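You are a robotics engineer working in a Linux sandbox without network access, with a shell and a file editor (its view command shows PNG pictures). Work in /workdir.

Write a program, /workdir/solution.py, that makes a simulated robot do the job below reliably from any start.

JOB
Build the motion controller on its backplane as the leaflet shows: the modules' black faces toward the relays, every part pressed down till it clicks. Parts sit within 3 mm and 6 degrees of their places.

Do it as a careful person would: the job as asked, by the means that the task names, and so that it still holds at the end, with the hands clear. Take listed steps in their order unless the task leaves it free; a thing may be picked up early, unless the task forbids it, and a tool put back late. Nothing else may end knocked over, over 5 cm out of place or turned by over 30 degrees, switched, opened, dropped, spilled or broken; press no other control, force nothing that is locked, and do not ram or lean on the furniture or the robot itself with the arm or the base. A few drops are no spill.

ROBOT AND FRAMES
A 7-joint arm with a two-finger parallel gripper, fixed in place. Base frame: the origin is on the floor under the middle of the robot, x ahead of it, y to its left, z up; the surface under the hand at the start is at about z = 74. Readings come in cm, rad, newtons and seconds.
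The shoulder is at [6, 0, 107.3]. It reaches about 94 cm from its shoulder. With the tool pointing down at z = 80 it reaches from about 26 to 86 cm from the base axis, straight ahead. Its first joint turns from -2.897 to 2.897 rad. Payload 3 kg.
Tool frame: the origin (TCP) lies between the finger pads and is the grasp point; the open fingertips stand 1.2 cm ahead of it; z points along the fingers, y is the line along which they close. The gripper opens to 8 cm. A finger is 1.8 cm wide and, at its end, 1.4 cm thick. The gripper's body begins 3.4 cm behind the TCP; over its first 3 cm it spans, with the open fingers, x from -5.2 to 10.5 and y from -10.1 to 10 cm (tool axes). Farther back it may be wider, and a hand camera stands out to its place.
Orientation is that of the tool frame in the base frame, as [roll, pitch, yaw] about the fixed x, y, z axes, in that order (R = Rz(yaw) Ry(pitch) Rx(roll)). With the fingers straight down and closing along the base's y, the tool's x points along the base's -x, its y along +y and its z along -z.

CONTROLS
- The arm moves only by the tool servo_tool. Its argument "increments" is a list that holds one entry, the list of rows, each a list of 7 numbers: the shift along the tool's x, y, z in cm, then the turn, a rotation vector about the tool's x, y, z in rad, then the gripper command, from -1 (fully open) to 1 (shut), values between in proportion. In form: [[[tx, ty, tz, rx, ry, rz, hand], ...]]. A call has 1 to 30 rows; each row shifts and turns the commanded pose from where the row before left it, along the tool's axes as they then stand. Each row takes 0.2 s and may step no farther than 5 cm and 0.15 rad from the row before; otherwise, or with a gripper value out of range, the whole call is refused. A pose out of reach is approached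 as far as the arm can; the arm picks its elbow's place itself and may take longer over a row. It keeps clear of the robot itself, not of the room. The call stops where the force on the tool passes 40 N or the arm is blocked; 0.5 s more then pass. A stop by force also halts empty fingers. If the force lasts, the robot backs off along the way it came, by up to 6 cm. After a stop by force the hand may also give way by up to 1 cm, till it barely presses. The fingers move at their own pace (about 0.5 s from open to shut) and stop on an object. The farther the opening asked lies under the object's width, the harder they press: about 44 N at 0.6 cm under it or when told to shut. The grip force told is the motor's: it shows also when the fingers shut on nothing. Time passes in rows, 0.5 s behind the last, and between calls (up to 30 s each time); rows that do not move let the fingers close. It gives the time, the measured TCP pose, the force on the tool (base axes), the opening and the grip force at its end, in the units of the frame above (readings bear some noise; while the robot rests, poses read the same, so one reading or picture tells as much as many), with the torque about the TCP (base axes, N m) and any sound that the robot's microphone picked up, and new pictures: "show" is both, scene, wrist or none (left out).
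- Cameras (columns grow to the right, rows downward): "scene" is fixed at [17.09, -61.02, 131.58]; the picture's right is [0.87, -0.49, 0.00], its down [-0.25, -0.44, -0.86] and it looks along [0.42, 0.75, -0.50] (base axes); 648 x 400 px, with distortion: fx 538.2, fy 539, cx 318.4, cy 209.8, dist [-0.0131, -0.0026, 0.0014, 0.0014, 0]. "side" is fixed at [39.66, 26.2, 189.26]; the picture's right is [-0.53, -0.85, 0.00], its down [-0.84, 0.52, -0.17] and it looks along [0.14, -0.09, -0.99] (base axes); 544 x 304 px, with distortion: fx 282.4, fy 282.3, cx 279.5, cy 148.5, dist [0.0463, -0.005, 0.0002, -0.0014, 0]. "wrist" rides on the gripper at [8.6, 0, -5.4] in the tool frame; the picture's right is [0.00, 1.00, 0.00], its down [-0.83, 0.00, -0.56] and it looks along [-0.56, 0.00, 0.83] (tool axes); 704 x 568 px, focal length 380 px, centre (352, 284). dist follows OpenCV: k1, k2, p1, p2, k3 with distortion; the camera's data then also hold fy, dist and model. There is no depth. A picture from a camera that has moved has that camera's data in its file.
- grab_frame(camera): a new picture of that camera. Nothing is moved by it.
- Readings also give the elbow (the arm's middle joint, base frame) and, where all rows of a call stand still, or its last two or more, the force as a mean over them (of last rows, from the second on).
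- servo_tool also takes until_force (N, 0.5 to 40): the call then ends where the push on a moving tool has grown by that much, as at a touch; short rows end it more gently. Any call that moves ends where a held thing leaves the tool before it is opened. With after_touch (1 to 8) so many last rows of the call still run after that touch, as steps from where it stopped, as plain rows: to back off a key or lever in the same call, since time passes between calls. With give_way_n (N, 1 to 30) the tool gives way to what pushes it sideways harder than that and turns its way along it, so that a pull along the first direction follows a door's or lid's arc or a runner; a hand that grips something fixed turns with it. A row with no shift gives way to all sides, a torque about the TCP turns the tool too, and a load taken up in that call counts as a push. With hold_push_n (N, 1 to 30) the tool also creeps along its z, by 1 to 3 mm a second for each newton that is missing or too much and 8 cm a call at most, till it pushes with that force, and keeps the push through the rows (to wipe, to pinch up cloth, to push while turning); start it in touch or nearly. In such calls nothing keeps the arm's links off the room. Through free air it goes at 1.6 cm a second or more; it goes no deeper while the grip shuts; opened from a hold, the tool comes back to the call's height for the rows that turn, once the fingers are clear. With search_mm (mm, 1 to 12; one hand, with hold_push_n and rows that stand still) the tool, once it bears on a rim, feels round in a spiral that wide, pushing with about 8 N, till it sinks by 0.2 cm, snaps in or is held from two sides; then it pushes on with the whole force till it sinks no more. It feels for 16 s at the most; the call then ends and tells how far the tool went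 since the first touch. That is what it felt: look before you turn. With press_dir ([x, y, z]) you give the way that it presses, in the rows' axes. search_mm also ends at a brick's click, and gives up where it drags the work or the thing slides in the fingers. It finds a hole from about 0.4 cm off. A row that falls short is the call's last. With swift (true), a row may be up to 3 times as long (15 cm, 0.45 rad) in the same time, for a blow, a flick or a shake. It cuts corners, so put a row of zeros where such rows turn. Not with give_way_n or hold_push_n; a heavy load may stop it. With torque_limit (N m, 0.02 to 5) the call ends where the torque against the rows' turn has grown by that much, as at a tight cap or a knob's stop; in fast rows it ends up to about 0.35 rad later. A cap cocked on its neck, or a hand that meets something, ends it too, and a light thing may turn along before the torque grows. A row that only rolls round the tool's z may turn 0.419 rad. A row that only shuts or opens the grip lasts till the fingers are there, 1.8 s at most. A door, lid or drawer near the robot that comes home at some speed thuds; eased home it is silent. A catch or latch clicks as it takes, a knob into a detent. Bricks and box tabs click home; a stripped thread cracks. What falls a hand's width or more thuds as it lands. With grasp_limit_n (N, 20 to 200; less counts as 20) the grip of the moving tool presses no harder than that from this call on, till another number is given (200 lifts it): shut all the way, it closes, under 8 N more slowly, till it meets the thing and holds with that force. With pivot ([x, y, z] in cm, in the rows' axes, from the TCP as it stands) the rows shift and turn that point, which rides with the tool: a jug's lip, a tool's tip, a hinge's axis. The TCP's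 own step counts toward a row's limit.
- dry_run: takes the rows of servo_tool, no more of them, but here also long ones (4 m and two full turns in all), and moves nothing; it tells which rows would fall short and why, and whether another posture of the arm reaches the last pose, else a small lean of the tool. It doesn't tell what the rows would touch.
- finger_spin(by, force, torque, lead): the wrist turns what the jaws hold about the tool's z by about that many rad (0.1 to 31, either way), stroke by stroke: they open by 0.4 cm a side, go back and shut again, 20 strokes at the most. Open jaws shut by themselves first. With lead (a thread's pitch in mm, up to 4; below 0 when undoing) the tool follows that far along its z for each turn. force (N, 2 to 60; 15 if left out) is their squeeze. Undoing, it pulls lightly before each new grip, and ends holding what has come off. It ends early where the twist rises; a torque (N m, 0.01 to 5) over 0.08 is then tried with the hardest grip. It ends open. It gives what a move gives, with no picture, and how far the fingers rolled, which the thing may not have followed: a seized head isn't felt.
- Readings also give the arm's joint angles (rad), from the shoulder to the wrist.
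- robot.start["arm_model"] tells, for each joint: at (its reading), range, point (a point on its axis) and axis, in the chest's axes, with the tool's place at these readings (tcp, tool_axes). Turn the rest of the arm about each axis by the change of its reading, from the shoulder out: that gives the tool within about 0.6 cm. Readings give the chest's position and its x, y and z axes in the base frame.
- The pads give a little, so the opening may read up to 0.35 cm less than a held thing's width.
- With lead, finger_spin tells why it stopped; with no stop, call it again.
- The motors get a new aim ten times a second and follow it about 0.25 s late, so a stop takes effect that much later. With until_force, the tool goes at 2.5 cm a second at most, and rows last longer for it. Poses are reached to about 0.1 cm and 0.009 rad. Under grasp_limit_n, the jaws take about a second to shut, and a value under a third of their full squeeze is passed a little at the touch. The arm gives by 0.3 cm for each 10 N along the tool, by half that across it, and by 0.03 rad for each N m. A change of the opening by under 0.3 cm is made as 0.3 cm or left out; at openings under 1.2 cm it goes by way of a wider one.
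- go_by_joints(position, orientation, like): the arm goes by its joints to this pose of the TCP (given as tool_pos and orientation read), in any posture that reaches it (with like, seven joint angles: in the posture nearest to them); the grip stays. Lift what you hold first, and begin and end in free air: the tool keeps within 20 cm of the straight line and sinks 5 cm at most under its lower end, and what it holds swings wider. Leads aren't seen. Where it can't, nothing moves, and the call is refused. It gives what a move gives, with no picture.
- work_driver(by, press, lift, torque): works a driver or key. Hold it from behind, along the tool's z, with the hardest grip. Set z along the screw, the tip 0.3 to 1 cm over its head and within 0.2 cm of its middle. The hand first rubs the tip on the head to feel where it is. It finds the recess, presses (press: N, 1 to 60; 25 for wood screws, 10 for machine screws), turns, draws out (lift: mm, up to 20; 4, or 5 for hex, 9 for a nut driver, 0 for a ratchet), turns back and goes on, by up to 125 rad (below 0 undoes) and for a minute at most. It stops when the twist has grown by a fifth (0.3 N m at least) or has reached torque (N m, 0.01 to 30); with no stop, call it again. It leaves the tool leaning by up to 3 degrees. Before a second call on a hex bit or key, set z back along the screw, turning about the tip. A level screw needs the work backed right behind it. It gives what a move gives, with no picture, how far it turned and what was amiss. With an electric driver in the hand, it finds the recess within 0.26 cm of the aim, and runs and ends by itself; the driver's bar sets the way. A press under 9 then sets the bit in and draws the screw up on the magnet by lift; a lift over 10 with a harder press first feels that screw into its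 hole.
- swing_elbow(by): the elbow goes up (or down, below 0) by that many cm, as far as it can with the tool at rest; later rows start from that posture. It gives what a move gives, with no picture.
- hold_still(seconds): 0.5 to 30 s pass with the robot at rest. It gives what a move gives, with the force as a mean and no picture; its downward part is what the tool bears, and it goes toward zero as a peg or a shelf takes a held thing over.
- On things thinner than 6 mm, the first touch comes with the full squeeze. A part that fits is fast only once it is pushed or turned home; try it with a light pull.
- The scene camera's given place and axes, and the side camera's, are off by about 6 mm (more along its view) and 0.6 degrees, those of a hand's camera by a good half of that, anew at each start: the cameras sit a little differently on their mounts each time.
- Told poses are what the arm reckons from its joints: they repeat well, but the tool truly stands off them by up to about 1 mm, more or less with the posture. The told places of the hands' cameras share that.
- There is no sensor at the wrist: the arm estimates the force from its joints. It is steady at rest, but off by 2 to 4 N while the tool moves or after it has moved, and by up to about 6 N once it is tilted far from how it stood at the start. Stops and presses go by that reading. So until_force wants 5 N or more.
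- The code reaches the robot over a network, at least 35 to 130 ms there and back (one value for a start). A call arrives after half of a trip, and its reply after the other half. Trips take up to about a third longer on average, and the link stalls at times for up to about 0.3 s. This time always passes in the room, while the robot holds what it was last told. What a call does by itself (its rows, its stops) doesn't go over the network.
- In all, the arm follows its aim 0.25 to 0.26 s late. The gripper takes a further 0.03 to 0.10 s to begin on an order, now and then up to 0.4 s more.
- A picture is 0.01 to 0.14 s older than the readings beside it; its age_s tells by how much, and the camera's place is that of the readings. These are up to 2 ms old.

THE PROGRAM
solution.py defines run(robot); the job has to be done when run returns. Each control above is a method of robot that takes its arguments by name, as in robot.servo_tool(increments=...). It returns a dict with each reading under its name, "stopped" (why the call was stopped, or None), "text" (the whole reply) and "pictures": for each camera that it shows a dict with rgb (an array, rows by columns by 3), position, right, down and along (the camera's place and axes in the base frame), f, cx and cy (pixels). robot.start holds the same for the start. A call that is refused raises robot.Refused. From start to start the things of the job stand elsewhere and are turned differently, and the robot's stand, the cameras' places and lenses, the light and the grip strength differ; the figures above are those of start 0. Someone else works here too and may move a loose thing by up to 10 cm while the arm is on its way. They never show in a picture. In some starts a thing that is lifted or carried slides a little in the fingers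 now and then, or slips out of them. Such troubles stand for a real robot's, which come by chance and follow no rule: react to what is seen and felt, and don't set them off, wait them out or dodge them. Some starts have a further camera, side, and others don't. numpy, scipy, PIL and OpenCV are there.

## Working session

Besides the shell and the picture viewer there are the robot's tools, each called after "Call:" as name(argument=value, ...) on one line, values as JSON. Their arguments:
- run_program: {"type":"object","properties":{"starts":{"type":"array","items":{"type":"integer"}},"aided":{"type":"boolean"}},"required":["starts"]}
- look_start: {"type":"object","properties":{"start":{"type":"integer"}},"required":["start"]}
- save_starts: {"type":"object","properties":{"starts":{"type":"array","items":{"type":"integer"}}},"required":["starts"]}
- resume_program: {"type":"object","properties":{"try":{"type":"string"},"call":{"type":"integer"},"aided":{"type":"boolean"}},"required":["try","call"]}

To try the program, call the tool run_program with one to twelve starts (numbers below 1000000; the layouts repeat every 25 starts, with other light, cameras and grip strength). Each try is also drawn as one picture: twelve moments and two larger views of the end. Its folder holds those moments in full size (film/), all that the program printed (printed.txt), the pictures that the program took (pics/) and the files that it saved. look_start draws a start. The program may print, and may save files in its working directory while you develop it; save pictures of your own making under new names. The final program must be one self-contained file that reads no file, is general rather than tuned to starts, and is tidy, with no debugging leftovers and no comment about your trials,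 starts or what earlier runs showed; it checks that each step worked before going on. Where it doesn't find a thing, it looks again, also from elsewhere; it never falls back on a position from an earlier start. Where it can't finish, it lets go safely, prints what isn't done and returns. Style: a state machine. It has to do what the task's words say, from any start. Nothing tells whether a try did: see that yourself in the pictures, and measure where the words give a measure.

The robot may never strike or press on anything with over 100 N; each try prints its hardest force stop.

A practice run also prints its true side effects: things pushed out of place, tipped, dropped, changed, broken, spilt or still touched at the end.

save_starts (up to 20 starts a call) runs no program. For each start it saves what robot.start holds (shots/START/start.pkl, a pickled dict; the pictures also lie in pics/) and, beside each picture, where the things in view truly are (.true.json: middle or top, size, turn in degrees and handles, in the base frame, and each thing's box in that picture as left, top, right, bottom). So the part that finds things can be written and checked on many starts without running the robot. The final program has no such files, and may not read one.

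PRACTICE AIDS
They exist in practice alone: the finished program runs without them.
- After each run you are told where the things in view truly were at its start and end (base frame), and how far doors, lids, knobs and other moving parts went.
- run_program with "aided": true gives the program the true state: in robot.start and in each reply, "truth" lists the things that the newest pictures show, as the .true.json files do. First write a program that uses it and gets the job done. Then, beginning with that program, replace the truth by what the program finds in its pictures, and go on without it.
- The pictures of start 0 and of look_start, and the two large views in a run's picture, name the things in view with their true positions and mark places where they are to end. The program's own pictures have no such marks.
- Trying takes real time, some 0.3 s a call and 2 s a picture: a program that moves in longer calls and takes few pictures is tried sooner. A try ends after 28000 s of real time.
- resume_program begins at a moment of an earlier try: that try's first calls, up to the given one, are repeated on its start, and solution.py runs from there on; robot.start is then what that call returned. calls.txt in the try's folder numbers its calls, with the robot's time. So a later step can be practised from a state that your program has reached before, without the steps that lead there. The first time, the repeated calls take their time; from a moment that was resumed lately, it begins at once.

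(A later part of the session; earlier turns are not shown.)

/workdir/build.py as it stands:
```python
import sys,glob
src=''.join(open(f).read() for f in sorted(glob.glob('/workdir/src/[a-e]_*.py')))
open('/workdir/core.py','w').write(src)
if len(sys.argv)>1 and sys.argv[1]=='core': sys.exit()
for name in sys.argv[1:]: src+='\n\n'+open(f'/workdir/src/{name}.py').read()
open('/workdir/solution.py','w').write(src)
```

```bash
cd /workdir && sed -n 331,620p src/d_plan.py; awk 'length>120' solution.py | wc -l; python3 /tmp/unused.py; grep -n -i "start [0-9]\|trial\|debug\|TODO\|open(\|pickle\|truth\|environ" solution.py
```

```text
def stray_stances(part):
    """Ways to set the hand on a part in any pose: (tool poses over its body, their merits, width, up, skew).

    The jaws may stand askew, turned about the upright and about a level axis.
    """
    shape, sky, spread = part.shape, part.pose[2, :3], np.linspace(-1, 1, 7)
    for across, tilt in itertools.product(AXES, np.arange(-50, 51, 5) * DEG):
        slope, level = math.asin(np.clip(across @ sky, -1, 1)), np.cross(sky, across)
        middle, size = shape.gripped(across)
        width = np.abs(across) @ size
        if abs(slope) > 55 * DEG:
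            continue
        level /= np.linalg.norm(level)
        ahead = spin(across * tilt) @ np.cross(level, across)
        grid = patch(*[0 if closing else spread for closing in across])
        tools = np.tile(pose(np.column_stack([np.cross(across, ahead), across, ahead])), (len(grid), 1, 1))
        tools[:, :3, 3] = middle + grid * (size / 2 + 0.15) - PAD[:, 2].mean() * ahead
        tools, merits = firm_holds(shape, tools)
        up = AXES[(AXES @ ahead).argmin()]
        merits += np.minimum(clear_of_table(shape.resting(up, 0.0, (0, 0), 0.0) @ tools, width) + 0.3, 0)
        rolls = np.arange(-0.5, 0.51, 0.1)
        rolls = rolls[(rolls > min(slope, 0) - 0.33) & (rolls < max(slope, 0) + 0.33)]
        for roll, yaw in itertools.product(rolls, np.arange(-42, 43, 7) * DEG) if len(tools) else ():
            awkward = 1.2 * math.hypot(roll, yaw) + 0.6 * abs(roll - slope) + 0.2 * abs(tilt)
            yield tools, merits - awkward, width, up, (roll * level + yaw * sky).round(6)


def stray_holds(part, solids, in_reach):
    """Grips that reach a part between the things round it, the most promising first."""
    solids = solids[solids.distances(part.middle[None])[:, 0] < 18]
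    for tools, merits, width, up, skew in sorted(stray_stances(part), key=lambda stance: -stance[1].max()):
        needed = np.abs(spin(skew) @ tools[0, :3, 1]) @ part.shape.size
        frames, fingers = skewed(part, skew) @ tools, finger_boxes(needed + 1.0)
        gap = np.where(in_reach(frames) & (needed < FULLY_OPEN - 0.7), 0.5, 0.0)
        for boxes, by in ((fingers, 0), (finger_boxes(width + 0.3), 0), (HAND_BODY, 0),
                          *((HAND_BODY + fingers, by) for by in (1.5, 3, HOVER))):
            free = gap > 0.1
            if free.any():
                gap[free] = np.minimum(gap[free], gaps(boxes, backed_off(frames[free], by), solids, 0.5))
        if gap.max() > 0.1:
            score = np.where(gap > 0.1, merits + 0.6 * gap, -np.inf)
            yield Hold(tools[score.argmax()], width, score.max(), up, skew=skew)


def seating_holds(shape):
    """Grips from above on an upright part."""
    holds, width = [], shape.body_size[shape.across]
    for yaw, tilt, below in itertools.product((0, math.pi), np.array([0, -10, 10]) * DEG, np.arange(-0.3, 1.6, 0.15)):
        rot = downward(yaw + (1 - shape.across) * math.pi / 2, tilt)
        tool = pose(rot, Z * (shape.size[2] - below) - rot[:, 2] * [0.5, 0.5, 0])
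        holds.append(Hold(tool, width, np.sqrt(pad_share(shape, tool[None])[0]) - 1.2 * abs(tilt) + 0.02 * below, Z))
    return holds


def in_place(frame, seat):
    distance, angle = apart(frame, seat)
    return distance < 0.45 and angle < 5 * DEG


class Move:
    """One grip on a part, and the pose to which it takes it."""

    def __init__(self, part, hold, opening):
        self.part, self.hold, self.opening = part, hold, opening
        self.width, self.target = hold.width, hold.seat

    @property
    def grip_pose(self):
        return self.hold.on(self.part)


# ---------------------------------------------------------------------------- planning

class Planner:
    """Chooses grips, free spots, viewpoints and the ways between them."""

    MARGIN, LOAD_MARGIN, SAG = 1.5, 1.0, 1.0

    def __init__(self, arm, kinematics, bench):
        self.arm, self.kinematics, self.bench = arm, kinematics, bench

    def room(self, tools, obstacles, lifts=(0.0, HOVER), bend=WRIST_BEND):
        """How far the joints stay from their stops at these poses and above them (< 0: no way)."""
        room = np.full(len(tools), np.inf)
        for lift in lifts:
            joints, here = self.kinematics.solve(raised(tools, lift), bend)
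            clear = self.kinematics.link_gaps(joints, obstacles, self.bench.floor) > 0.7
            room = np.minimum(room, np.where(clear, here, -1.0))
        return room

    def ranked(self, part, holds, obstacles, least=0.3, bend=WRIST_BEND):
        """The holds that can be had on a part where it is, as moves, the best first."""
        tools = np.array([hold.on(part) for hold in holds]).reshape(-1, 4, 4)
        room, moves = self.room(tools, obstacles, bend=bend) if holds else [], []
        for hold, tool, spare in zip(holds, tools, room):
            misses = sum(distance < 2 and angle < 0.3 for distance, angle in (apart(tool, m) for m in part.missed))
            if spare < 0.08 or misses > 1:
                continue
            needed = np.abs(tool[:3, 1] @ part.pose[:3, :3]) @ part.shape.size
            for play in (2.4, 1.6, 1.0):
                opening = min(needed + play, FULLY_OPEN)
                gap = gaps(hand_boxes(opening), tool[None], obstacles, 1.5)[0]
                if opening > needed + 0.7 and gap > (0.8 if play > 1 else least):
                    merit = hold.merit + 0.15 * gap + 0.05 * play + 0.6 * min(spare, 0.4) - 0.4 * misses
                    moves.append((merit, Move(part, hold, opening)))
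                    break
        return [move for _, move in sorted(moves, key=lambda item: -item[0])]

    def seat_holds(self, step):
        """The grips with which the part of a step can be put in, each with the seat's pose."""
        bench, shape = self.bench, self.bench.steps[step][0]
        obstacles, found = bench.fixtures(step), []
        for turn in (0,) if shape.keyed else (0, math.pi):
            seat, holds = bench.seat(step) @ turned(Z, turn), seating_holds(shape)
            tools = seat @ np.array([hold.tool for hold in holds])
            gap = gaps(hand_boxes(holds[0].width + RELEASE_PLAY), tools, obstacles, 0.7)
            room = self.room(tools, obstacles)
            found += [Hold(hold.tool, hold.width, hold.merit + 0.8 * clear + 0.6 * min(spare, 0.4), Z, seat=seat)
                      for hold, clear, spare in zip(holds, gap, room) if clear > 0.25 and spare > 0.08]
        return sorted(found, key=lambda hold: -hold.merit)

    def onward_holds(self, shape, up, step):
        return self.seat_holds(step)[:12] if up[2] > 0.5 else turning_holds(shape, tuple(up))

    def spot(self, move, step, built=None):
        """A free resting pose for the move's part from which the work on it can go on."""
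        bench, part, hold = self.bench, move.part, move.hold
        shape, obstacles = part.shape, bench.obstacles(part, built)
        places = bench.spots()
        places = places[obstacles.distances(places).min(0) > np.linalg.norm(shape.size) / 2 + 3]
        radii = np.linalg.norm((places - self.kinematics.shoulder)[:, :2], axis=1)
        cost = np.linalg.norm(places - part.middle, axis=1) + 3 * np.maximum(np.abs(radii - 54) - 10, 0)
        cost += 40 * bench.assembly(0).grown(2).hide(places, part.middle * [1, 1, 0] + Z * bench.floor)
        rests = np.array([shape.resting(hold.up, yaw, (0, 0), bench.floor) for yaw in np.arange(0, 360, 20) * DEG])
        onward = sorted(self.onward_holds(shape, hold.up, step), key=lambda h: -h.merit)
        onward = list({tuple(np.round(h.tool[:3, 1])): h for h in onward[::-1]}.values())
        for batch in np.array_split(np.argsort(cost), max(len(cost) // 20, 1)):
            frames = np.repeat(rests[None], len(batch), 0)
            frames[..., :2, 3] += places[batch, None, :2]
            frames, merit = frames.reshape(-1, 4, 4), -np.repeat(cost[batch], len(rests)) / 60
            for choices in ([hold.put], [h.tool for h in onward]):
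                best = np.full(len(frames), -np.inf)
                for tool in choices:
                    gap = gaps(hand_boxes(min(hold.width + 2.4, FULLY_OPEN)), frames @ tool, obstacles, 2.5)
                    free = np.nonzero((gap > 1.3) & (merit > -np.inf))[0]
                    if len(free):
                        room = self.room(frames[free] @ tool, obstacles)
                        ease = np.where(room > 0.2, np.minimum(room, 0.7) + 0.1 * gap[free], -np.inf)
                        best[free] = np.maximum(best[free], ease)
                merit = merit + best
            merit -= [0.1 * apart(frame @ hold.put, move.grip_pose)[1] for frame in frames]
            if len(merit) and merit.max() > -np.inf:
                return frames[merit.argmax()]
        return None

    def with_spot(self, moves, step, built=None):
        for move in moves[:4]:
            move.target = self.spot(move, step, built)
            if move.target is not None:
                return move
        return None

    def step_of(self, part):
        """The last step at which this part may be wanted."""
        return max(step for step, (shape, _) in enumerate(self.bench.steps) if shape is part.shape)

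    def advance(self, part, step):
        """The move that seats a part, or turns it toward upright."""
        moves = self.ranked(part, self.onward_holds(part.shape, part.up, step), self.bench.obstacles(part))
        if moves and part.up[2] > 0.5:
            return moves[0]
        return self.with_spot(moves, step)

    def shift(self, part):
        """The move that takes a part, as it lies, to where it stays within easy reach."""
        moves = self.ranked(part, shifting_holds(part.shape, tuple(part.up)), self.bench.obstacles(part))
        step = self.step_of(part)
        return self.with_spot(moves, step, step)

    def retrieve(self, part):
        """The move that presses a stray part home if it stands in its seat, or else puts it on the table."""
        bench, step = self.bench, self.step_of(part)
        if part.shape is bench.steps[bench.built][0]:
            holds = [hold for hold in self.seat_holds(bench.built) if in_place(part.pose, hold.seat)]
            if holds:
                part.pose = raised(holds[0].seat, max(part.pose[2, 3] - holds[0].seat[2, 3], 0))
                return next(iter(self.ranked(part, holds, bench.obstacles(part), 0.1)), None)
        solids = bench.solids(part).grown(0.08)
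        holds = stray_holds(part, solids, self.kinematics.in_reach)
        while some := list(itertools.islice(holds, 200)):
            moves = self.ranked(part, some, solids, 0.1)
            if not moves or moves[0].hold.merit < 0.4:
                moves = self.ranked(part, some, solids, 0.1, ANY_BEND)
            if move := self.with_spot(moves, step, step):
                return move
        return None

    def unblock(self, part):
        """The move that takes a neighbour out of the way."""
        moves = self.ranked(part, shifting_holds(part.shape, tuple(part.up)), self.bench.fixtures())
        others = [other for other in self.bench.loose if other is not part and not other.stray]
        for move, other in itertools.product(moves[:12], others):
            if gaps(hand_boxes(move.opening), move.grip_pose[None], other.hull)[0] < 0.8:
                if shift := self.shift(other):
                    return shift
        return None

    def endangered(self, part):
        """Whether the next part to be seated would bar every good grip on this one."""
        fixtures = self.bench.fixtures(min(self.bench.built + 1, self.step_of(part)))
        if self.bench.assembly(0).distances(part.middle[None]).min() > 14:
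            return False
        holds = [hold for hold in shifting_holds(part.shape, tuple(part.up)) if not hold.skew.any()]
        return not self.ranked(part, holds, fixtures.grown(0.3))

    def next_move(self):
        """Strays come first, then parts that would be shut in, then the part that the leaflet wants next."""
        bench = self.bench
        shape = bench.steps[bench.built][0]
        resting = [p for p in bench.loose if not p.stray]
        wanted = sorted((p for p in resting if p.shape is shape), key=lambda p: (-p.up[2], p.range))
        plans = [lambda p=p: self.retrieve(p) for p in bench.loose if p.stray]
        plans += [lambda p=p: self.endangered(p) and self.shift(p) for p in resting if p.shape is not shape]
        plans += [lambda p=p: self.advance(p, bench.built) for p in wanted]
        plans += [lambda p=p: self.shift(p) for p in wanted]
        plans += [lambda p=p: self.unblock(p) for p in wanted]
        return next(filter(None, (plan() for plan in plans)), None)

    def viewpoints(self, target, mount, yaw, tilt, distance):
        """Tool poses from which the hand camera sees the target, the nearest to the wish first."""
        tools, costs = [], []
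        for turn, lean, farther in itertools.product(np.arange(-150, 181, 30) * DEG, np.array([0, 15, -15, 30]) * DEG,
                                                     (0, 5, -5, 10, 16)):
            rot = downward(yaw + turn, tilt + lean)
            tools.append(pose(rot, target - rot @ moved(mount, (distance + farther) * np.array([0, -0.12, 1]))))
            costs.append(abs(turn) + 2 * abs(lean) + abs(farther) / 12)
        tools, obstacles = np.array(tools), self.bench.obstacles()
        hand, room = hand_boxes(FULLY_OPEN), self.room(tools, obstacles, [0.0])
        good = (gaps(hand, tools, obstacles) > 2.5) & (lowest(hand, tools) > self.bench.floor + 8.5) & (room > 0.15)
        return tools[good][np.argsort((costs + 5 * np.maximum(0.45 - room, 0))[good])]

    def route(self, goal, opening, load):
        """Poses that lead the hand, and what it holds, to above the goal clear of everything.

        If the arm stands at one of its limits, it is the way that leaves that limit soonest.
        """
        kinematics, bench = self.kinematics, self.bench
        obstacles = bench.obstacles()
        opening = max(self.arm.width, opening)
        hand = hand_boxes(opening) + Boxes.spanning(block(1.8, opening, 0, FINGER_TIP))
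        floor = bench.floor + (7.0 if bench.missing else 0.0)

        def clearance(frames):
            carried = [(hand, frames, 0.0)] + [(load, raised(frames, -sag), self.MARGIN - self.LOAD_MARGIN)
                                               for sag in (0.0, self.SAG) if len(load)]
            return np.min([np.minimum(gaps(boxes, at, obstacles), lowest(boxes, at) - floor) + bonus
                           for boxes, at, bonus in carried], axis=0)

        def freed(frame):
            column = np.array([raised(frame, lift) for lift in np.arange(0, 18, 0.5)])
            return column[np.minimum(clearance(column), self.MARGIN + 0.3).argmax()]

        ends = np.array([freed(self.arm.pose), freed(goal)])
        needed = min(self.MARGIN, clearance(ends).min() - 0.1)
        joints = kinematics.solve(ends)[0]
        bend = WRIST_BEND if joints[:, 5].min() > WRIST_BEND + 0.03 else ANY_BEND
        a, b = kinematics.to_polar(ends[0], self.arm.joints[6]), kinematics.to_polar(ends[1], joints[1, 6])
        options, slanted = [[a, b]], []
        for lift, radius in sorted(itertools.product((0, 2, 4, 7, 11, 16, 22, 30), (99, 62, 50, 40)),
                                   key=lambda o: o[0] + (o[1] < 99) * (75 - o[1]) / 2):
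            high = [np.array([*end[:2], max(a[2], b[2]) + lift, *end[3:]]) for end in (a, b)]
            drawn_in = [np.array([min(end[0], radius), *end[1:]]) for end in high]
            options.append([a, high[0], *drawn_in, high[1], b])
            slanted.append([a, *drawn_in, b])
        ways_out = []
        for corners in options + slanted:
            way = kinematics.polar_way(corners)
            if clearance(way).min() >= needed:
                free = self.room(way, obstacles, [0.0], bend) > 0.02
                if free.all():
                    return way
                if free[free.argmax():].all():
                    ways_out.append((free.argmax(), way))
        return min(ways_out, key=lambda option: option[0], default=(0, None))[1]
0
def find_plate
def survey
def inspect
def choose
def examine
def approach
def grasp
def set_down
def align
def press
def verify
def recover
def search_near
def search_plate
def search_table
def give_up
no docstring: ['State']
712:        def misses(trial):
713:            poses = poses_of(trial)
798:        trials = best + patch(steps, steps, steps * 1.5 * DEG)
799:        frames = plate @ np.array([pose(spin(Z * yaw), [x, y, 0]) for x, y, yaw in trials])
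808:        best, merit = trials[scores.argmax()], scores.max()
1219:        trials = [scattered(frames, count, shift, 1.5 * shift), best(frames[0] @ look_alikes(shape), 60, 0.1 * size)]
1220:        frames = best(np.vstack([frames, drawn_to_edges(witnesses, np.vstack(trials), 0.08 * size)]), 30, 0.08)
```

```bash
cd /workdir && python3 build.py && cp solution.py keep/solution_035.py && mkdir -p keep/src_035 && cp src/[a-e]_*.py keep/src_035/ && md5sum solution.py && wc -l solution.py && tail -3 solution.py
```

```text
f2faa333ced21c6230c1d477396a4c32  solution.py
2301 solution.py

def run(robot):
    Builder(robot).run()
```

Call:
run_program(starts=[176,177,178,179,180,181,182,183,184,185,186,187])

```text
start 176: the program ran to its end; ended at 1668 s after 824 calls; force stops 0; side effects: none; picture: runs/035_start176/film.png
truly, at the start (base frame, cm): supply module middle [36.5, -7.1, 75.9], turned 27.0 degrees; processor module middle [66.6, -3.1, 76.2], turned -154.0 degrees; input module middle [73.7, 12.1, 75.2], turned -92.0 degrees; output module middle [56.0, -45.2, 75.2], turned -174.0 degrees; safety module middle [71.6, -21.5, 75.2], turned 101.0 degrees; axis module middle [72.6, -58.5, 75.5], turned 46.0 degrees; terminal block middle [50.6, 21.8, 74.7], turned 66.0 degrees; memory block middle [58.1, 9.6, 74.7], turned -30.0 degrees; terminal block middle [58.3, 16.3, 74.7], turned -15.0 degrees; terminal block middle [30.9, -29.4, 74.7], turned 163.0 degrees; terminal block middle [41.5, -24.2, 74.7], turned -67.0 degrees; terminal block middle [55.1, -55.0, 74.7], turned -45.0 degrees; plug-in relay middle [44.7, 13.8, 75.1], turned -13.0 degrees; plug-in relay middle [49.0, -3.4, 75.1], turned -92.0 degrees; plug-in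 relay middle [57.8, -1.7, 75.1], turned 35.0 degrees; fuse carrier middle [65.6, -47.8, 74.7], turned -53.0 degrees
truly, at the end (base frame, cm): supply module middle [58.7, -13.2, 78.2], turned -90.0 degrees; processor module middle [58.7, -18.3, 78.2], turned -90.0 degrees; input module middle [58.7, -22.7, 78.2], turned -90.0 degrees; output module middle [58.7, -26.1, 78.2], turned -90.0 degrees; safety module middle [58.7, -29.5, 78.2], turned -90.0 degrees; axis module middle [58.7, -33.2, 78.2], turned -90.0 degrees; terminal block middle [58.7, -13.2, 82.0], turned -90.0 degrees; memory block middle [58.7, -18.3, 82.0], turned -90.0 degrees; terminal block middle [58.7, -22.7, 82.0], turned -90.0 degrees; terminal block middle [58.7, -26.1, 82.0], turned 90.0 degrees; terminal block middle [58.7, -29.5, 82.0], turned -90.0 degrees; terminal block middle [58.7, -33.2, 82.0], turned -90.0 degrees; plug-in relay middle [50.7, -17.6, 77.0], turned 90.0 degrees; plug-in relay middle [50.7, -22.2, 77.0], turned -90.0 degrees; plug-in relay middle [50.7, -13.0, 77.0], turned -90.0 degrees; fuse carrier middle [50.7, -32.7, 76.4], turned -91.0 degrees
All parts are in their seats.

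start 177: the program ran to its end; ended at 1808 s after 883 calls; force stops 0; side effects: none; picture: runs/035_start177/film.png
truly, at the start (base frame, cm): supply module middle [70.4, 0.8, 75.9], turned 165.0 degrees; processor module middle [49.9, 42.4, 76.2], turned 81.0 degrees; input module middle [56.2, 52.4, 75.2], turned 41.0 degrees; output module middle [62.8, -14.1, 75.2], turned -13.0 degrees; safety module middle [34.3, 8.6, 75.2], turned 153.0 degrees; axis module middle [35.3, -4.6, 75.5], turned -151.0 degrees; terminal block middle [72.0, 18.9, 74.7], turned -167.0 degrees; memory block middle [63.8, 51.6, 74.7], turned -39.0 degrees; terminal block middle [43.1, 13.8, 74.7], turned -158.0 degrees; terminal block middle [44.3, 22.7, 74.7], turned 151.0 degrees; terminal block middle [58.2, -5.9, 74.7], turned 36.0 degrees; terminal block middle [37.0, -19.3, 74.7], turned 126.0 degrees; plug-in relay middle [31.5, 24.5, 75.1], turned 162.0 degrees; plug-in relay middle [67.0, 29.5, 75.1], turned -97.0 degrees; plug-in relay middle [59.0, 31.9, 75.1], turned -164.0 degrees; fuse carrier middle [43.7, -3.7, 74.7], turned 161.0 degrees
truly, at the end (base frame, cm): supply module middle [58.7, 21.8, 78.2], turned -90.0 degrees; processor module middle [58.7, 16.7, 78.2], turned -90.0 degrees; input module middle [58.7, 12.3, 78.2], turned -90.0 degrees; output module middle [58.7, 8.9, 78.2], turned -90.0 degrees; safety module middle [58.7, 5.5, 78.2], turned -90.0 degrees; axis module middle [58.7, 1.8, 78.2], turned -90.0 degrees; terminal block middle [58.7, 21.8, 82.0], turned -90.0 degrees; memory block middle [58.7, 16.7, 82.0], turned -90.0 degrees; terminal block middle [58.7, 12.3, 82.0], turned 90.0 degrees; terminal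 block middle [58.7, 8.9, 82.0], turned 90.0 degrees; terminal block middle [58.7, 5.5, 82.0], turned -90.0 degrees; terminal block middle [58.7, 1.8, 82.0], turned -90.0 degrees; plug-in relay middle [50.7, 22.0, 77.0], turned -90.0 degrees; plug-in relay middle [50.7, 17.4, 77.0], turned -90.0 degrees; plug-in relay middle [50.7, 12.8, 77.0], turned -90.0 degrees; fuse carrier middle [50.7, 2.2, 76.4], turned -90.0 degrees
All parts are in their seats.

start 178: the program ran to its end; ended at 1656 s after 827 calls; force stops 2, the hardest at 40 N; side effects: none; picture: runs/035_start178/film.png
truly, at the start (base frame, cm): supply module middle [67.8, 41.0, 75.9], turned -80.0 degrees; processor module middle [48.9, 47.0, 76.2], turned 90.0 degrees; input module middle [28.3, 31.4, 75.2], turned 28.0 degrees; output module middle [68.7, -15.6, 75.2], turned -172.0 degrees; safety module middle [34.6, 8.0, 75.2], turned 175.0 degrees; axis module middle [48.9, -13.1, 75.5], turned 174.0 degrees; terminal block middle [38.8, 18.2, 74.7], turned -5.0 degrees; memory block middle [66.3, 22.0, 74.7], turned -86.0 degrees; terminal block middle [42.5, 51.6, 74.7], turned 171.0 degrees; terminal block middle [74.3, -2.8, 74.7], turned -17.0 degrees; terminal block middle [64.1, 2.6, 74.7], turned -100.0 degrees; terminal block middle [61.2, -6.2, 74.7], turned -53.0 degrees; plug-in relay middle [37.7, 39.0, 75.1], turned -41.0 degrees; plug-in relay middle [40.5, 65.5, 75.1], turned -126.0 degrees; plug-in relay middle [59.4, 53.8, 75.1], turned 23.0 degrees; fuse carrier middle [81.5, 3.2, 74.7], turned -171.0 degrees
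truly, at the end (base frame, cm): supply module middle [58.7, 31.8, 78.2], turned -90.0 degrees; processor module middle [58.7, 26.7, 78.2], turned -90.0 degrees; input module middle [58.7, 22.3, 78.2], turned -90.0 degrees; output module middle [58.7, 18.9, 78.2], turned -90.0 degrees; safety module middle [58.7, 15.5, 78.2], turned -90.0 degrees; axis module middle [58.7, 11.8, 78.2], turned -90.0 degrees; terminal block middle [58.7, 31.8, 82.0], turned -90.0 degrees; memory block middle [58.7, 26.7, 82.0], turned -90.0 degrees; terminal block middle [58.7, 22.3, 82.0], turned 90.0 degrees; terminal block middle [58.7, 18.9, 82.0], turned 90.0 degrees; terminal block middle [58.7, 15.5, 82.0], turned -90.0 degrees; terminal block middle [58.7, 11.8, 82.0], turned -91.0 degrees; plug-in relay middle [50.7, 32.0, 77.0], turned -90.0 degrees; plug-in relay middle [50.7, 22.8, 77.0], turned -91.0 degrees; plug-in relay middle [50.7, 27.4, 77.0], turned -90.0 degrees; fuse carrier middle [50.7, 12.2, 76.3], turned -90.0 degrees
All parts are in their seats.

start 179: the program ran to its end; ended at 1700 s after 863 calls; force stops 0; side effects: none; picture: runs/035_start179/film.png
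truly, at the start (base frame, cm): supply module middle [38.1, 72.6, 75.9], turned 173.0 degrees; processor module middle [61.3, 60.0, 76.2], turned -141.0 degrees; input module middle [72.7, 58.3, 75.2], turned -2.0 degrees; output module middle [69.6, 19.9, 75.2], turned 78.0 degrees; safety module middle [65.5, 3.3, 75.2], turned 17.0 degrees; axis module middle [55.6, -3.2, 75.5], turned 26.0 degrees; terminal block middle [43.3, 34.1, 74.7], turned -96.0 degrees; memory block middle [38.8, 61.8, 74.7], turned 24.0 degrees; terminal block middle [50.3, 68.3, 74.7], turned 103.0 degrees; terminal block middle [54.6, 6.1, 74.7], turned -100.0 degrees; terminal block middle [47.1, 8.0, 74.7], turned 111.0 degrees; terminal block middle [40.8, 24.0, 74.7], turned -137.0 degrees; plug-in relay middle [38.1, 40.2, 75.1], turned -171.0 degrees; plug-in relay middle [70.2, 40.8, 75.1], turned 65.0 degrees; plug-in relay middle [38.9, 52.8, 75.1], turned -61.0 degrees; fuse carrier middle [63.6, 12.4, 74.7], turned 159.0 degrees
truly, at the end (base frame, cm): supply module middle [58.7, 41.8, 78.2], turned -90.0 degrees; processor module middle [58.7, 36.7, 78.1], turned -90.0 degrees; input module middle [58.7, 32.3, 78.2], turned -90.0 degrees; output module middle [58.7, 28.9, 78.2], turned -90.0 degrees; safety module middle [58.7, 25.5, 78.2], turned -90.0 degrees; axis module middle [58.7, 21.8, 78.2], turned -90.0 degrees; terminal block middle [58.7, 41.8, 82.0], turned -90.0 degrees; memory block middle [58.7, 36.7, 82.0], turned -90.0 degrees; terminal block middle [58.7, 32.3, 82.0], turned -90.0 degrees; terminal block middle [58.7, 28.9, 82.0], turned -90.0 degrees; terminal block middle [58.7, 25.5, 82.0], turned -90.0 degrees; terminal block middle [58.7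, 21.8, 82.0], turned -90.0 degrees; plug-in relay middle [50.7, 32.8, 77.0], turned -90.0 degrees; plug-in relay middle [50.7, 42.0, 77.0], turned -90.0 degrees; plug-in relay middle [50.7, 37.4, 77.0], turned 91.0 degrees; fuse carrier middle [50.7, 26.8, 76.3], turned -90.0 degrees
All parts are in their seats.

start 180: the program ran to its end; ended at 1744 s after 834 calls; force stops 0; side effects: none; picture: runs/035_start180/film.png
truly, at the start (base frame, cm): supply module middle [66.6, 35.6, 75.9], turned -162.0 degrees; processor module middle [27.2, 11.8, 76.2], turned -37.0 degrees; input module middle [42.9, 16.2, 75.2], turned 50.0 degrees; output module middle [44.2, -30.1, 75.2], turned -110.0 degrees; safety module middle [70.8, -23.6, 75.2], turned 18.0 degrees; axis module middle [59.2, -38.0, 75.5], turned 47.0 degrees; terminal block middle [48.4, 32.8, 74.7], turned -177.0 degrees; memory block middle [68.5, -5.4, 74.7], turned -3.0 degrees; terminal block middle [50.4, 15.3, 74.7], turned 170.0 degrees; terminal block middle [58.0, -47.4, 74.7], turned 8.0 degrees; terminal block middle [75.5, -36.4, 74.7], turned 177.0 degrees; terminal block middle [46.0, -10.1, 74.8], turned 164.0 degrees; plug-in relay middle [35.8, -13.9, 75.1], turned 12.0 degrees; plug-in relay middle [66.6, 16.8, 75.1], turned -108.0 degrees; plug-in relay middle [58.2, 21.5, 75.1], turned 52.0 degrees; fuse carrier middle [42.7, -2.2, 74.7], turned 166.0 degrees
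truly, at the end (base frame, cm): supply module middle [58.7, 1.8, 78.2], turned -90.0 degrees; processor module middle [58.7, -3.3, 78.2], turned -90.0 degrees; input module middle [58.7, -7.7, 78.2], turned -90.0 degrees; output module middle [58.7, -11.1, 78.2], turned -90.0 degrees; safety module middle [58.7, -14.5, 78.2], turned -90.0 degrees; axis module middle [58.7, -18.2, 78.2], turned -90.0 degrees; terminal block middle [58.7, 1.8, 82.0], turned -90.0 degrees; memory block middle [58.7, -3.3, 82.0], turned 90.0 degrees; terminal block middle [58.7, -7.7, 82.0], turned -90.0 degrees; terminal block middle [58.7, -11.1, 82.0], turned -90.0 degrees; terminal block middle [58.7, -14.5, 82.0], turned -90.0 degrees; terminal block middle [58.7, -18.2, 82.0], turned -90.0 degrees; plug-in relay middle [50.7, -2.6, 77.0], turned 90.0 degrees; plug-in relay middle [50.7, -7.2, 77.0], turned -90.0 degrees; plug-in relay middle [50.7, 2.0, 77.0], turned -90.0 degrees; fuse carrier middle [50.7, -13.2, 76.4], turned 90.0 degrees
All parts are in their seats.

start 181: the program ran to its end; ended at 98 s after 82 calls; force stops 0; side effects: none; picture: runs/035_start181/film.png
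truly, at the start (base frame, cm): supply module middle [1.6, 64.8, 75.9], turned 110.0 degrees; processor module middle [31.9, 73.7, 76.2], turned 31.0 degrees; input module middle [-10.7, 52.9, 75.2], turned -43.0 degrees; output module middle [39.5, 46.1, 75.2], turned 168.0 degrees; safety module middle [67.0, 48.8, 75.2], turned 42.0 degrees; axis module middle [55.0, 38.5, 75.5], turned 79.0 degrees; terminal block middle [6.5, 44.2, 74.7], turned -126.0 degrees; memory block middle [-13.1, 60.2, 74.7], turned -97.0 degrees; terminal block middle [0.3, 47.6, 74.7], turned 151.0 degrees; terminal block middle [37.4, 32.0, 74.7], turned 113.0 degrees; terminal block middle [44.8, 39.6, 74.7], turned 89.0 degrees; terminal block middle [48.5, 75.6, 74.7], turned -134.0 degrees; plug-in relay middle [4.9, 55.2, 75.1], turned 147.0 degrees; plug-in relay middle [30.0, 40.4, 75.1], turned -116.0 degrees; plug-in relay middle [27.2, 47.8, 75.1], turned 125.0 degrees; fuse carrier middle [18.2, 42.0, 74.7], turned 178.0 degrees
truly, at the end (base frame, cm): supply module middle [1.6, 64.8, 75.9], turned 110.0 degrees; processor module middle [31.9, 73.7, 76.2], turned 31.0 degrees; input module middle [-10.7, 52.9, 75.2], turned -43.0 degrees; output module middle [39.5, 46.1, 75.2], turned 168.0 degrees; safety module middle [67.0, 48.8, 75.2], turned 42.0 degrees; axis module middle [55.0, 38.5, 75.5], turned 79.0 degrees; terminal block middle [6.5, 44.2, 74.7], turned -126.0 degrees; memory block middle [-13.1, 60.2, 74.7], turned -97.0 degrees; terminal block middle [0.3, 47.6, 74.7], turned 151.0 degrees; terminal block middle [37.4, 32.0, 74.7], turned 113.0 degrees; terminal block middle [44.8, 39.6, 74.7], turned 89.0 degrees; terminal block middle [48.5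, 75.6, 74.7], turned -134.0 degrees; plug-in relay middle [4.9, 55.2, 75.1], turned 147.0 degrees; plug-in relay middle [30.0, 40.4, 75.1], turned -116.0 degrees; plug-in relay middle [27.2, 47.8, 75.1], turned 125.0 degrees; fuse carrier middle [18.2, 42.0, 74.7], turned 178.0 degrees
Not done, since the backplane was not found. Still to be put in: supply module, processor module, input module, output module, safety module, axis module, blue terminal block, memory block, white terminal block, red terminal block, yellow terminal block, green terminal block, relay, relay, relay, fuse carrier, fuse carrier

start 182: the program ran to its end; ended at 1740 s after 854 calls; force stops 0; side effects: none; picture: runs/035_start182/film.png
truly, at the start (base frame, cm): supply module middle [43.9, -4.5, 75.9], turned 18.0 degrees; processor module middle [78.6, 6.0, 76.2], turned 136.0 degrees; input module middle [79.5, 17.9, 75.2], turned -127.0 degrees; output module middle [44.6, -39.6, 75.2], turned -82.0 degrees; safety module middle [55.8, -41.8, 75.2], turned 115.0 degrees; axis module middle [65.0, -45.0, 75.5], turned -80.0 degrees; terminal block middle [49.2, 7.4, 74.7], turned -36.0 degrees; memory block middle [41.7, -20.3, 74.7], turned -10.0 degrees; terminal block middle [75.3, -6.4, 74.7], turned -11.0 degrees; terminal block middle [74.8, -44.8, 74.7], turned 172.0 degrees; terminal block middle [71.0, -29.1, 74.7], turned 79.0 degrees; terminal block middle [74.5, -19.5, 74.7], turned 28.0 degrees; plug-in relay middle [42.3, 13.7, 75.1], turned -145.0 degrees; plug-in relay middle [55.0, 3.4, 75.1], turned -64.0 degrees; plug-in relay middle [66.9, 8.0, 75.1], turned -59.0 degrees; fuse carrier middle [72.9, -36.7, 74.7], turned -153.0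 degrees
truly, at the end (base frame, cm): supply module middle [63.7, -13.2, 78.2], turned -90.0 degrees; processor module middle [63.7, -18.3, 78.2], turned -90.0 degrees; input module middle [63.7, -22.7, 78.2], turned -90.0 degrees; output module middle [63.7, -26.1, 78.2], turned -90.0 degrees; safety module middle [63.7, -29.5, 78.2], turned -90.0 degrees; axis module middle [63.7, -33.2, 78.2], turned -90.0 degrees; terminal block middle [63.7, -13.2, 82.0], turned -90.0 degrees; memory block middle [63.7, -18.3, 82.0], turned -91.0 degrees; terminal block middle [63.7, -22.7, 82.0], turned -90.0 degrees; terminal block middle [63.7, -26.1, 82.0], turned 90.0 degrees; terminal block middle [63.7, -29.5, 82.0], turned -91.0 degrees; terminal block middle [63.7, -33.2, 82.0], turned -90.0 degrees; plug-in relay middle [55.7, -22.2, 77.0], turned 90.0 degrees; plug-in relay middle [55.7, -17.6, 77.0], turned -90.0 degrees; plug-in relay middle [55.7, -13.0, 77.0], turned 90.0 degrees; fuse carrier middle [55.7, -28.2, 76.3], turned -90.0 degrees
All parts are in their seats.

start 183: the program ran to its end; ended at 1747 s after 881 calls; force stops 0; side effects: none; picture: runs/035_start183/film.png
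truly, at the start (base frame, cm): supply module middle [34.9, -19.1, 75.9], turned 170.0 degrees; processor module middle [68.7, -18.6, 76.2], turned 76.0 degrees; input module middle [70.7, 12.7, 75.2], turned 143.0 degrees; output module middle [62.5, -43.7, 75.2], turned 83.0 degrees; safety module middle [55.9, -57.8, 75.2], turned -102.0 degrees; axis module middle [46.9, -44.3, 75.5], turned -6.0 degrees; terminal block middle [69.9, -8.6, 74.7], turned 104.0 degrees; memory block middle [53.4, 0.4, 74.7], turned 104.0 degrees; terminal block middle [48.4, 14.6, 74.7], turned -67.0 degrees; terminal block middle [44.3, -51.2, 74.7], turned 121.0 degrees; terminal block middle [70.8, -26.4, 74.7], turned 160.0 degrees; terminal block middle [71.8, -35.9, 74.7], turned -128.0 degrees; plug-in relay middle [57.4, 10.3, 75.1], turned -146.0 degrees; plug-in relay middle [32.5, 11.6, 75.1], turned -116.0 degrees; plug-in relay middle [73.2, -2.8, 75.1], turned 71.0 degrees; fuse carrier middle [67.9, -60.2, 74.7], turned -19.0 degrees
truly, at the end (base frame, cm): supply module middle [58.7, -13.2, 78.2], turned -90.0 degrees; processor module middle [58.7, -18.3, 78.2], turned -90.0 degrees; input module middle [58.7, -22.7, 78.2], turned -90.0 degrees; output module middle [58.7, -26.1, 78.2], turned -90.0 degrees; safety module middle [58.7, -29.5, 78.2], turned -90.0 degrees; axis module middle [58.7, -33.2, 78.2], turned -90.0 degrees; terminal block middle [58.7, -13.2, 82.0], turned -90.0 degrees; memory block middle [58.7, -18.3, 82.0], turned -90.0 degrees; terminal block middle [58.7, -22.7, 82.0], turned -91.0 degrees; terminal block middle [58.7, -26.1, 82.0], turned -90.0 degrees; terminal block middle [58.7, -29.5, 82.0], turned -90.0 degrees; terminal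 block middle [58.7, -33.2, 82.0], turned -90.0 degrees; plug-in relay middle [50.7, -17.6, 77.0], turned -90.0 degrees; plug-in relay middle [50.7, -22.2, 77.0], turned -90.0 degrees; plug-in relay middle [50.7, -13.0, 77.0], turned -90.0 degrees; fuse carrier middle [50.7, -28.2, 76.3], turned -89.0 degrees
All parts are in their seats.

start 184: the program ran to its end; ended at 1543 s after 787 calls; force stops 0; side effects: none; picture: runs/035_start184/film.png
truly, at the start (base frame, cm): supply module middle [69.8, -33.3, 75.9], turned 165.0 degrees; processor module middle [68.4, -15.0, 76.2], turned 119.0 degrees; input module middle [51.8, 16.6, 75.2], turned -170.0 degrees; output module middle [33.9, -44.5, 75.2], turned 173.0 degrees; safety module middle [43.2, -14.4, 75.2], turned 78.0 degrees; axis module middle [53.0, -57.9, 75.5], turned -129.0 degrees; terminal block middle [67.9, 27.3, 74.7], turned 178.0 degrees; memory block middle [35.5, 12.0, 74.7], turned -95.0 degrees; terminal block middle [37.7, 0.3, 74.7], turned -39.0 degrees; terminal block middle [73.9, -40.8, 74.7], turned -25.0 degrees; terminal block middle [41.4, -39.4, 74.7], turned -52.0 degrees; terminal block middle [69.1, -55.0, 74.7], turned 153.0 degrees; plug-in relay middle [59.6, 4.4, 75.1], turned 77.0 degrees; plug-in relay middle [33.5, -15.5, 75.1], turned 180.0 degrees; plug-in relay middle [65.1, 14.0, 75.1], turned -126.0 degrees; fuse carrier middle [57.0, -40.4, 74.7], turned 48.0 degrees
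truly, at the end (base frame, cm): supply module middle [58.7, -8.2, 78.2], turned -90.0 degrees; processor module middle [58.7, -13.3, 78.2], turned -90.0 degrees; input module middle [58.7, -17.7, 78.2], turned -90.0 degrees; output module middle [58.7, -21.1, 78.2], turned -90.0 degrees; safety module middle [58.7, -24.5, 78.2], turned -90.0 degrees; axis module middle [58.7, -28.2, 78.2], turned -90.0 degrees; terminal block middle [58.7, -8.2, 82.0], turned -91.0 degrees; memory block middle [58.7, -13.3, 82.0], turned -90.0 degrees; terminal block middle [58.7, -17.7, 82.0], turned -90.0 degrees; terminal block middle [58.7, -21.1, 82.0], turned -91.0 degrees; terminal block middle [58.7, -24.5, 82.0], turned -89.0 degrees; terminal block middle [58.7, -28.2, 82.0], turned -90.0 degrees; plug-in relay middle [50.7, -8.0, 77.0], turned -90.0 degrees; plug-in relay middle [50.7, -17.2, 77.0], turned -90.0 degrees; plug-in relay middle [50.7, -12.6, 77.0], turned -90.0 degrees; fuse carrier middle [50.7, -27.8, 76.3], turned -90.0 degrees
All parts are in their seats.

start 185: the program ran to its end; ended at 1538 s after 783 calls; force stops 1, the hardest at 40 N; side effects: none; picture: runs/035_start185/film.png
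truly, at the start (base frame, cm): supply module middle [65.4, -12.2, 75.9], turned -76.0 degrees; processor module middle [59.3, 3.1, 76.2], turned 90.0 degrees; input module middle [68.9, -3.0, 75.2], turned -3.0 degrees; output module middle [36.7, -66.0, 75.2], turned 86.0 degrees; safety module middle [40.0, -32.4, 75.2], turned 60.0 degrees; axis module middle [62.6, -64.8, 75.5], turned -108.0 degrees; terminal block middle [42.9, -8.5, 74.7], turned -24.0 degrees; memory block middle [70.6, -26.7, 74.7], turned 98.0 degrees; terminal block middle [50.9, -9.9, 74.7], turned -166.0 degrees; terminal block middle [69.7, -31.5, 74.7], turned -102.0 degrees; terminal block middle [51.2, -60.1, 74.7], turned -116.0 degrees; terminal block middle [68.6, -46.8, 74.7], turned -166.0 degrees; plug-in relay middle [33.9, -10.2, 75.1], turned 19.0 degrees; plug-in relay middle [52.1, 9.7, 75.1], turned -49.0 degrees; plug-in relay middle [40.0, -19.9, 75.1], turned -159.0 degrees; fuse carrier middle [54.6, -71.2, 74.7], turned 156.0 degrees
truly, at the end (base frame, cm): supply module middle [58.7, -23.2, 78.2], turned -90.0 degrees; processor module middle [58.7, -28.3, 78.2], turned -90.0 degrees; input module middle [58.7, -32.7, 78.2], turned -90.0 degrees; output module middle [58.7, -36.1, 78.2], turned -90.0 degrees; safety module middle [58.7, -39.5, 78.2], turned -90.0 degrees; axis module middle [58.7, -43.2, 78.2], turned -90.0 degrees; terminal block middle [58.7, -23.2, 82.0], turned -90.0 degrees; memory block middle [58.7, -28.3, 82.0], turned -90.0 degrees; terminal block middle [58.7, -32.7, 82.0], turned -90.0 degrees; terminal block middle [58.7, -36.1, 82.0], turned -90.0 degrees; terminal block middle [58.7, -39.5, 82.0], turned -90.0 degrees; terminal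 block middle [58.7, -43.2, 82.0], turned -90.0 degrees; plug-in relay middle [50.7, -27.6, 77.0], turned -90.0 degrees; plug-in relay middle [50.7, -23.0, 77.0], turned -90.0 degrees; plug-in relay middle [50.7, -32.2, 77.0], turned -90.0 degrees; fuse carrier middle [50.7, -42.8, 76.3], turned -90.0 degrees
All parts are in their seats.

start 186: the program ran to its end; ended at 1858 s after 884 calls; force stops 1, the hardest at 40 N; side effects: none; picture: runs/035_start186/film.png
truly, at the start (base frame, cm): supply module middle [38.8, 20.0, 75.9], turned -133.0 degrees; processor module middle [77.4, 35.9, 76.2], turned -29.0 degrees; input module middle [55.9, 52.0, 75.2], turned -141.0 degrees; output module middle [45.4, -20.7, 75.2], turned 101.0 degrees; safety module middle [51.8, -10.8, 75.2], turned 108.0 degrees; axis module middle [57.5, -19.5, 75.5], turned -7.0 degrees; terminal block middle [67.0, -5.0, 74.7], turned -175.0 degrees; memory block middle [67.8, 29.0, 74.7], turned -157.0 degrees; terminal block middle [64.7, 57.7, 74.7], turned 45.0 degrees; terminal block middle [58.9, -8.2, 74.7], turned -152.0 degrees; terminal block middle [68.4, 12.8, 74.7], turned 171.0 degrees; terminal block middle [40.3, 7.6, 74.7], turned 37.0 degrees; plug-in relay middle [50.0, 41.7, 75.1], turned -174.0 degrees; plug-in relay middle [65.1, 37.1, 75.1], turned -79.0 degrees; plug-in relay middle [67.0, 21.8, 75.1], turned -118.0 degrees; fuse carrier middle [42.7, -11.4, 74.7], turned -124.0 degrees
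truly, at the end (base frame, cm): supply module middle [58.7, 21.8, 78.2], turned -90.0 degrees; processor module middle [58.7, 16.7, 78.2], turned -90.0 degrees; input module middle [58.7, 12.3, 78.2], turned -90.0 degrees; output module middle [58.7, 8.9, 78.2], turned -90.0 degrees; safety module middle [58.7, 5.5, 78.2], turned -90.0 degrees; axis module middle [58.7, 1.8, 78.2], turned -90.0 degrees; terminal block middle [58.7, 21.8, 82.0], turned 90.0 degrees; memory block middle [58.7, 16.7, 82.0], turned -90.0 degrees; terminal block middle [58.7, 12.3, 82.0], turned 90.0 degrees; terminal block middle [58.7, 8.9, 82.0], turned 90.0 degrees; terminal block middle [58.7, 5.5, 82.0], turned -90.0 degrees; terminal block middle [58.7, 1.8, 82.0], turned -90.0 degrees; plug-in relay middle [50.7, 17.4, 77.0], turned -90.0 degrees; plug-in relay middle [50.7, 12.8, 77.0], turned -89.0 degrees; plug-in relay middle [50.7, 22.0, 77.0], turned -90.0 degrees; fuse carrier middle [50.7, 6.8, 76.3], turned -90.0 degrees
All parts are in their seats.

start 187: the program ran to its end; ended at 1825 s after 902 calls; force stops 1, the hardest at 40 N; side effects: none; picture: runs/035_start187/film.png
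truly, at the start (base frame, cm): supply module middle [39.5, 15.7, 75.9], turned 86.0 degrees; processor module middle [74.0, 51.8, 76.2], turned -109.0 degrees; input module middle [62.9, 48.4, 75.2], turned -139.0 degrees; output module middle [73.9, 13.7, 75.2], turned -90.0 degrees; safety module middle [41.4, -5.8, 75.2], turned 53.0 degrees; axis module middle [51.2, -1.4, 75.5], turned -58.0 degrees; terminal block middle [46.6, 18.6, 74.7], turned 129.0 degrees; memory block middle [76.1, 29.3, 74.7], turned 150.0 degrees; terminal block middle [48.7, 46.5, 74.7], turned 7.0 degrees; terminal block middle [68.1, -23.4, 74.7], turned -55.0 degrees; terminal block middle [58.8, -20.1, 74.7], turned -49.0 degrees; terminal block middle [71.2, -8.2, 74.7], turned 93.0 degrees; plug-in relay middle [66.4, 37.9, 75.1], turned -52.0 degrees; plug-in relay middle [76.4, 35.3, 75.1], turned 42.0 degrees; plug-in relay middle [38.5, 30.3, 75.1], turned 92.0 degrees; fuse carrier middle [50.5, 7.6, 74.7], turned 67.0 degrees
truly, at the end (base frame, cm): supply module middle [63.7, 26.8, 78.2], turned -90.0 degrees; processor module middle [63.7, 21.7, 78.2], turned -90.0 degrees; input module middle [63.7, 17.3, 78.2], turned -90.0 degrees; output module middle [63.7, 13.9, 78.2], turned -90.0 degrees; safety module middle [63.7, 10.5, 78.2], turned -90.0 degrees; axis module middle [63.7, 6.8, 78.2], turned -90.0 degrees; terminal block middle [63.7, 26.8, 82.0], turned -90.0 degrees; memory block middle [63.7, 21.7, 82.0], turned -90.0 degrees; terminal block middle [63.7, 17.3, 82.0], turned -90.0 degrees; terminal block middle [63.7, 13.9, 82.0], turned -90.0 degrees; terminal block middle [63.7, 10.5, 82.0], turned -90.0 degrees; terminal block middle [63.7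, 6.8, 82.0], turned -90.0 degrees; plug-in relay middle [55.7, 22.4, 76.9], turned 90.0 degrees; plug-in relay middle [55.7, 17.8, 77.0], turned -90.0 degrees; plug-in relay middle [55.7, 27.0, 77.0], turned -90.0 degrees; fuse carrier middle [55.7, 11.8, 76.3], turned -90.0 degrees
All parts are in their seats.
```

```bash
cd /workdir; ls runs/035_start181/pics | grep png | tr '\n' ' '; cat > /tmp/q.py <<'E'
import cv2,glob,numpy as np
fs=sorted(glob.glob('runs/035_start181/pics/*.png')); ims=[]
for f in fs[:16]:
    im=cv2.resize(cv2.imread(f),(440,330)); cv2.putText(im,f.split('/')[-1][:-4],(5,20),0,.6,(0,255,255),2); ims.append(im)
while len(ims)%4: ims.append(ims[0]*0)
cv2.imwrite('view/a.png',np.vstack([np.hstack(ims[i:i+4]) for i in range(0,len(ims),4)]))
E
python3 /tmp/q.py; sed -n 1,122p src/c_vision.py
```

```text
000_scene.png 000_side.png 000_wrist.png 083_wrist.png 

# ---------------------------------------------------------------------------- seeing

HUES = {BLUE: 130, PURPLE: 52, RED: -7, ORANGE: -57, YELLOW: -81, GREEN: -145}


def tints(rgb):
    """Red and blue against green, and brightness, all as logarithms."""
    logs = np.log(cv2.GaussianBlur(rgb.astype(np.float32), (0, 0), 0.8) + 6)
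    return logs[..., 0] - logs[..., 1], logs[..., 2] - logs[..., 1], logs.max(2)


def table_tint(rgb):
    """The tints of the table's blue-green top, or None if the picture shows too little of it."""
    red, blue, light = tints(rgb)
    top = (red < -0.12) & (red > -0.7) & (np.abs(blue) < 0.2)
    return [float(np.median(c[top])) for c in (red, blue, light)] if top.mean() > 0.03 else None


def colour_labels(rgb, tint):
    """A label for each pixel; the table's top is the measure for colour cast and brightness."""
    red, blue, light = tints(rgb)
    red, blue = red - tint[0], blue - tint[1]
    table = (red < 0.12) & (red > -0.2) & (np.abs(blue) < 0.11)
    small = [cv2.GaussianBlur(cv2.resize(c.astype(np.float32), None, fx=0.125, fy=0.125,
                                         interpolation=cv2.INTER_AREA), (0, 0), 3)
             for c in (table * light, table)]
    light = light - cv2.resize((small[0] + 1e-3 * tint[2]) / (small[1] + 1e-3), rgb.shape[1::-1])
    red = red - 0.25
    hue, strength = np.arctan2(blue, red), np.hypot(red, blue)
    nearest = np.argmax([np.cos(hue - angle * DEG) for angle in HUES.values()], axis=0)
    labels = np.array(list(HUES), np.uint8)[nearest]
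    pale = strength < 0.27
    labels[pale] = np.where(light > 0.22, WHITE, GREY)[pale]
    labels[(pale & (light < -0.6)) | ((strength < 0.45) & (light < -0.9))] = BLACK
    labels[table & (light > -0.9)] = TABLE
    return labels


def told_camera(picture):
    axes = np.array([picture["right"], picture["down"], picture["along"]]).T
    return pose(Rotation.from_matrix(axes).as_matrix(), picture["position"])


class View:
    """A picture, with the pose of its camera and what is in the way of it."""

    def __init__(self, picture, frame, tint=None, tool=None, fingers=Boxes()):
        self.frame, self.tool, self.fingers = frame, tool, fingers
        self.focal = np.array([picture["f"], picture.get("fy", picture["f"])])
        self.centre = np.array([picture["cx"], picture["cy"]]) - 0.5
        rgb = np.asarray(picture["rgb"])
        if "dist" in picture:
            lens = np.array([[self.focal[0], 0, self.centre[0]], [0, self.focal[1], self.centre[1]],
                             [0, 0, 1]])
            rgb = cv2.undistort(rgb, lens, np.array(picture["dist"], float))
        self.size = np.array(rgb.shape[1::-1])
        self.tint = tint or table_tint(rgb) or [-0.25, 0.0, 4.8]
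        self.tones = cv2.GaussianBlur(np.sqrt(rgb.astype(np.float32) / 255), (0, 0), 0.7)
        self.labels = colour_labels(rgb, self.tint)
        self.labels[self.cover(fingers)] = UNSEEN

    @property
    def eye(self):
        return self.frame[:3, 3]

    def pixels(self, local):
        """Where points, given in the camera's frame, show."""
        depth = local[..., 2:]
        return np.where(depth > 0.5, local[..., :2] / np.maximum(depth, 0.5) * self.focal + self.centre, -1e4)

    def project(self, points):
        return self.pixels((points - self.eye) @ self.frame[:3, :3])

    def rays(self, pixels):
        flat = (pixels - self.centre) / self.focal
        return np.column_stack([flat, np.ones(len(flat))]) @ self.frame[:3, :3].T

    def inside(self, pixels, border=0):
        return ((pixels >= border) & (pixels <= self.size - 1 - border)).all(-1)

    def labels_at(self, pixels):
        u, v = np.moveaxis(np.clip(np.rint(pixels), 0, self.size - 1).astype(int), -1, 0)
        return np.where(self.inside(pixels), self.labels[v, u], UNSEEN)

    def tones_at(self, pixels):
        return cv2.remap(self.tones, pixels.astype(np.float32), None, cv2.INTER_CUBIC)

    def cover(self, boxes):
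        """The pixels that the boxes cover."""
        mask = np.zeros(self.size[::-1], np.uint8)
        for corners in (boxes.corners() - self.eye) @ self.frame[:3, :3]:
            ahead, behind = corners[corners[:, 2] > 1], corners[corners[:, 2] <= 1]
            cuts = [a + (b - a) * (a[2] - 1) / (a[2] - b[2]) for a in ahead for b in behind]
            if len(ahead):
                points = np.rint(self.pixels(np.array([*ahead, *cuts]))).astype(np.int32)
                cv2.fillConvexPoly(mask, cv2.convexHull(points), 1)
        return mask > 0

    def nearest_edges(self, points, ways, reach):
        """For edge points in the camera's frame: the picture's edge across each, if there is one."""
        at = self.pixels(points)
        along = self.pixels(points + 0.05 * ways) - at
        along /= np.linalg.norm(along, axis=1, keepdims=True) + 1e-9
        normals = along[:, ::-1] * [-1, 1]
        steps = np.arange(-reach - 1, reach + 1.01, 0.5)
        line = at[:, None] + normals[:, None] * steps[:, None]
        profile = sum(self.tones_at(line + side * along[:, None]) for side in (-1.5, 0, 1.5)) / 3
        slope, steps = np.linalg.norm(profile[:, 2:] - profile[:, :-2], axis=2), steps[1:-1]
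        peaks = (slope[:, 1:-1] >= slope[:, :-2]) & (slope[:, 1:-1] >= slope[:, 2:]) & (slope[:, 1:-1] > 0.01)
        merit = peaks * np.minimum(slope[:, 1:-1], 0.015 * reach + 0.02) * np.exp(-(steps[1:-1] / reach) ** 2)
        best = merit.argmax(1) + 1
        a, b, c = (slope[np.arange(len(best)), best + i] for i in (-1, 0, 1))
        offsets = steps[best] + 0.25 * (a - c) / np.minimum(a - 2 * b + c, -1e-6)
        return at + normals * offsets[:, None], normals, peaks.any(1)


def nudged(change):
    return pose(spin(change[3:]), change[:3])
```

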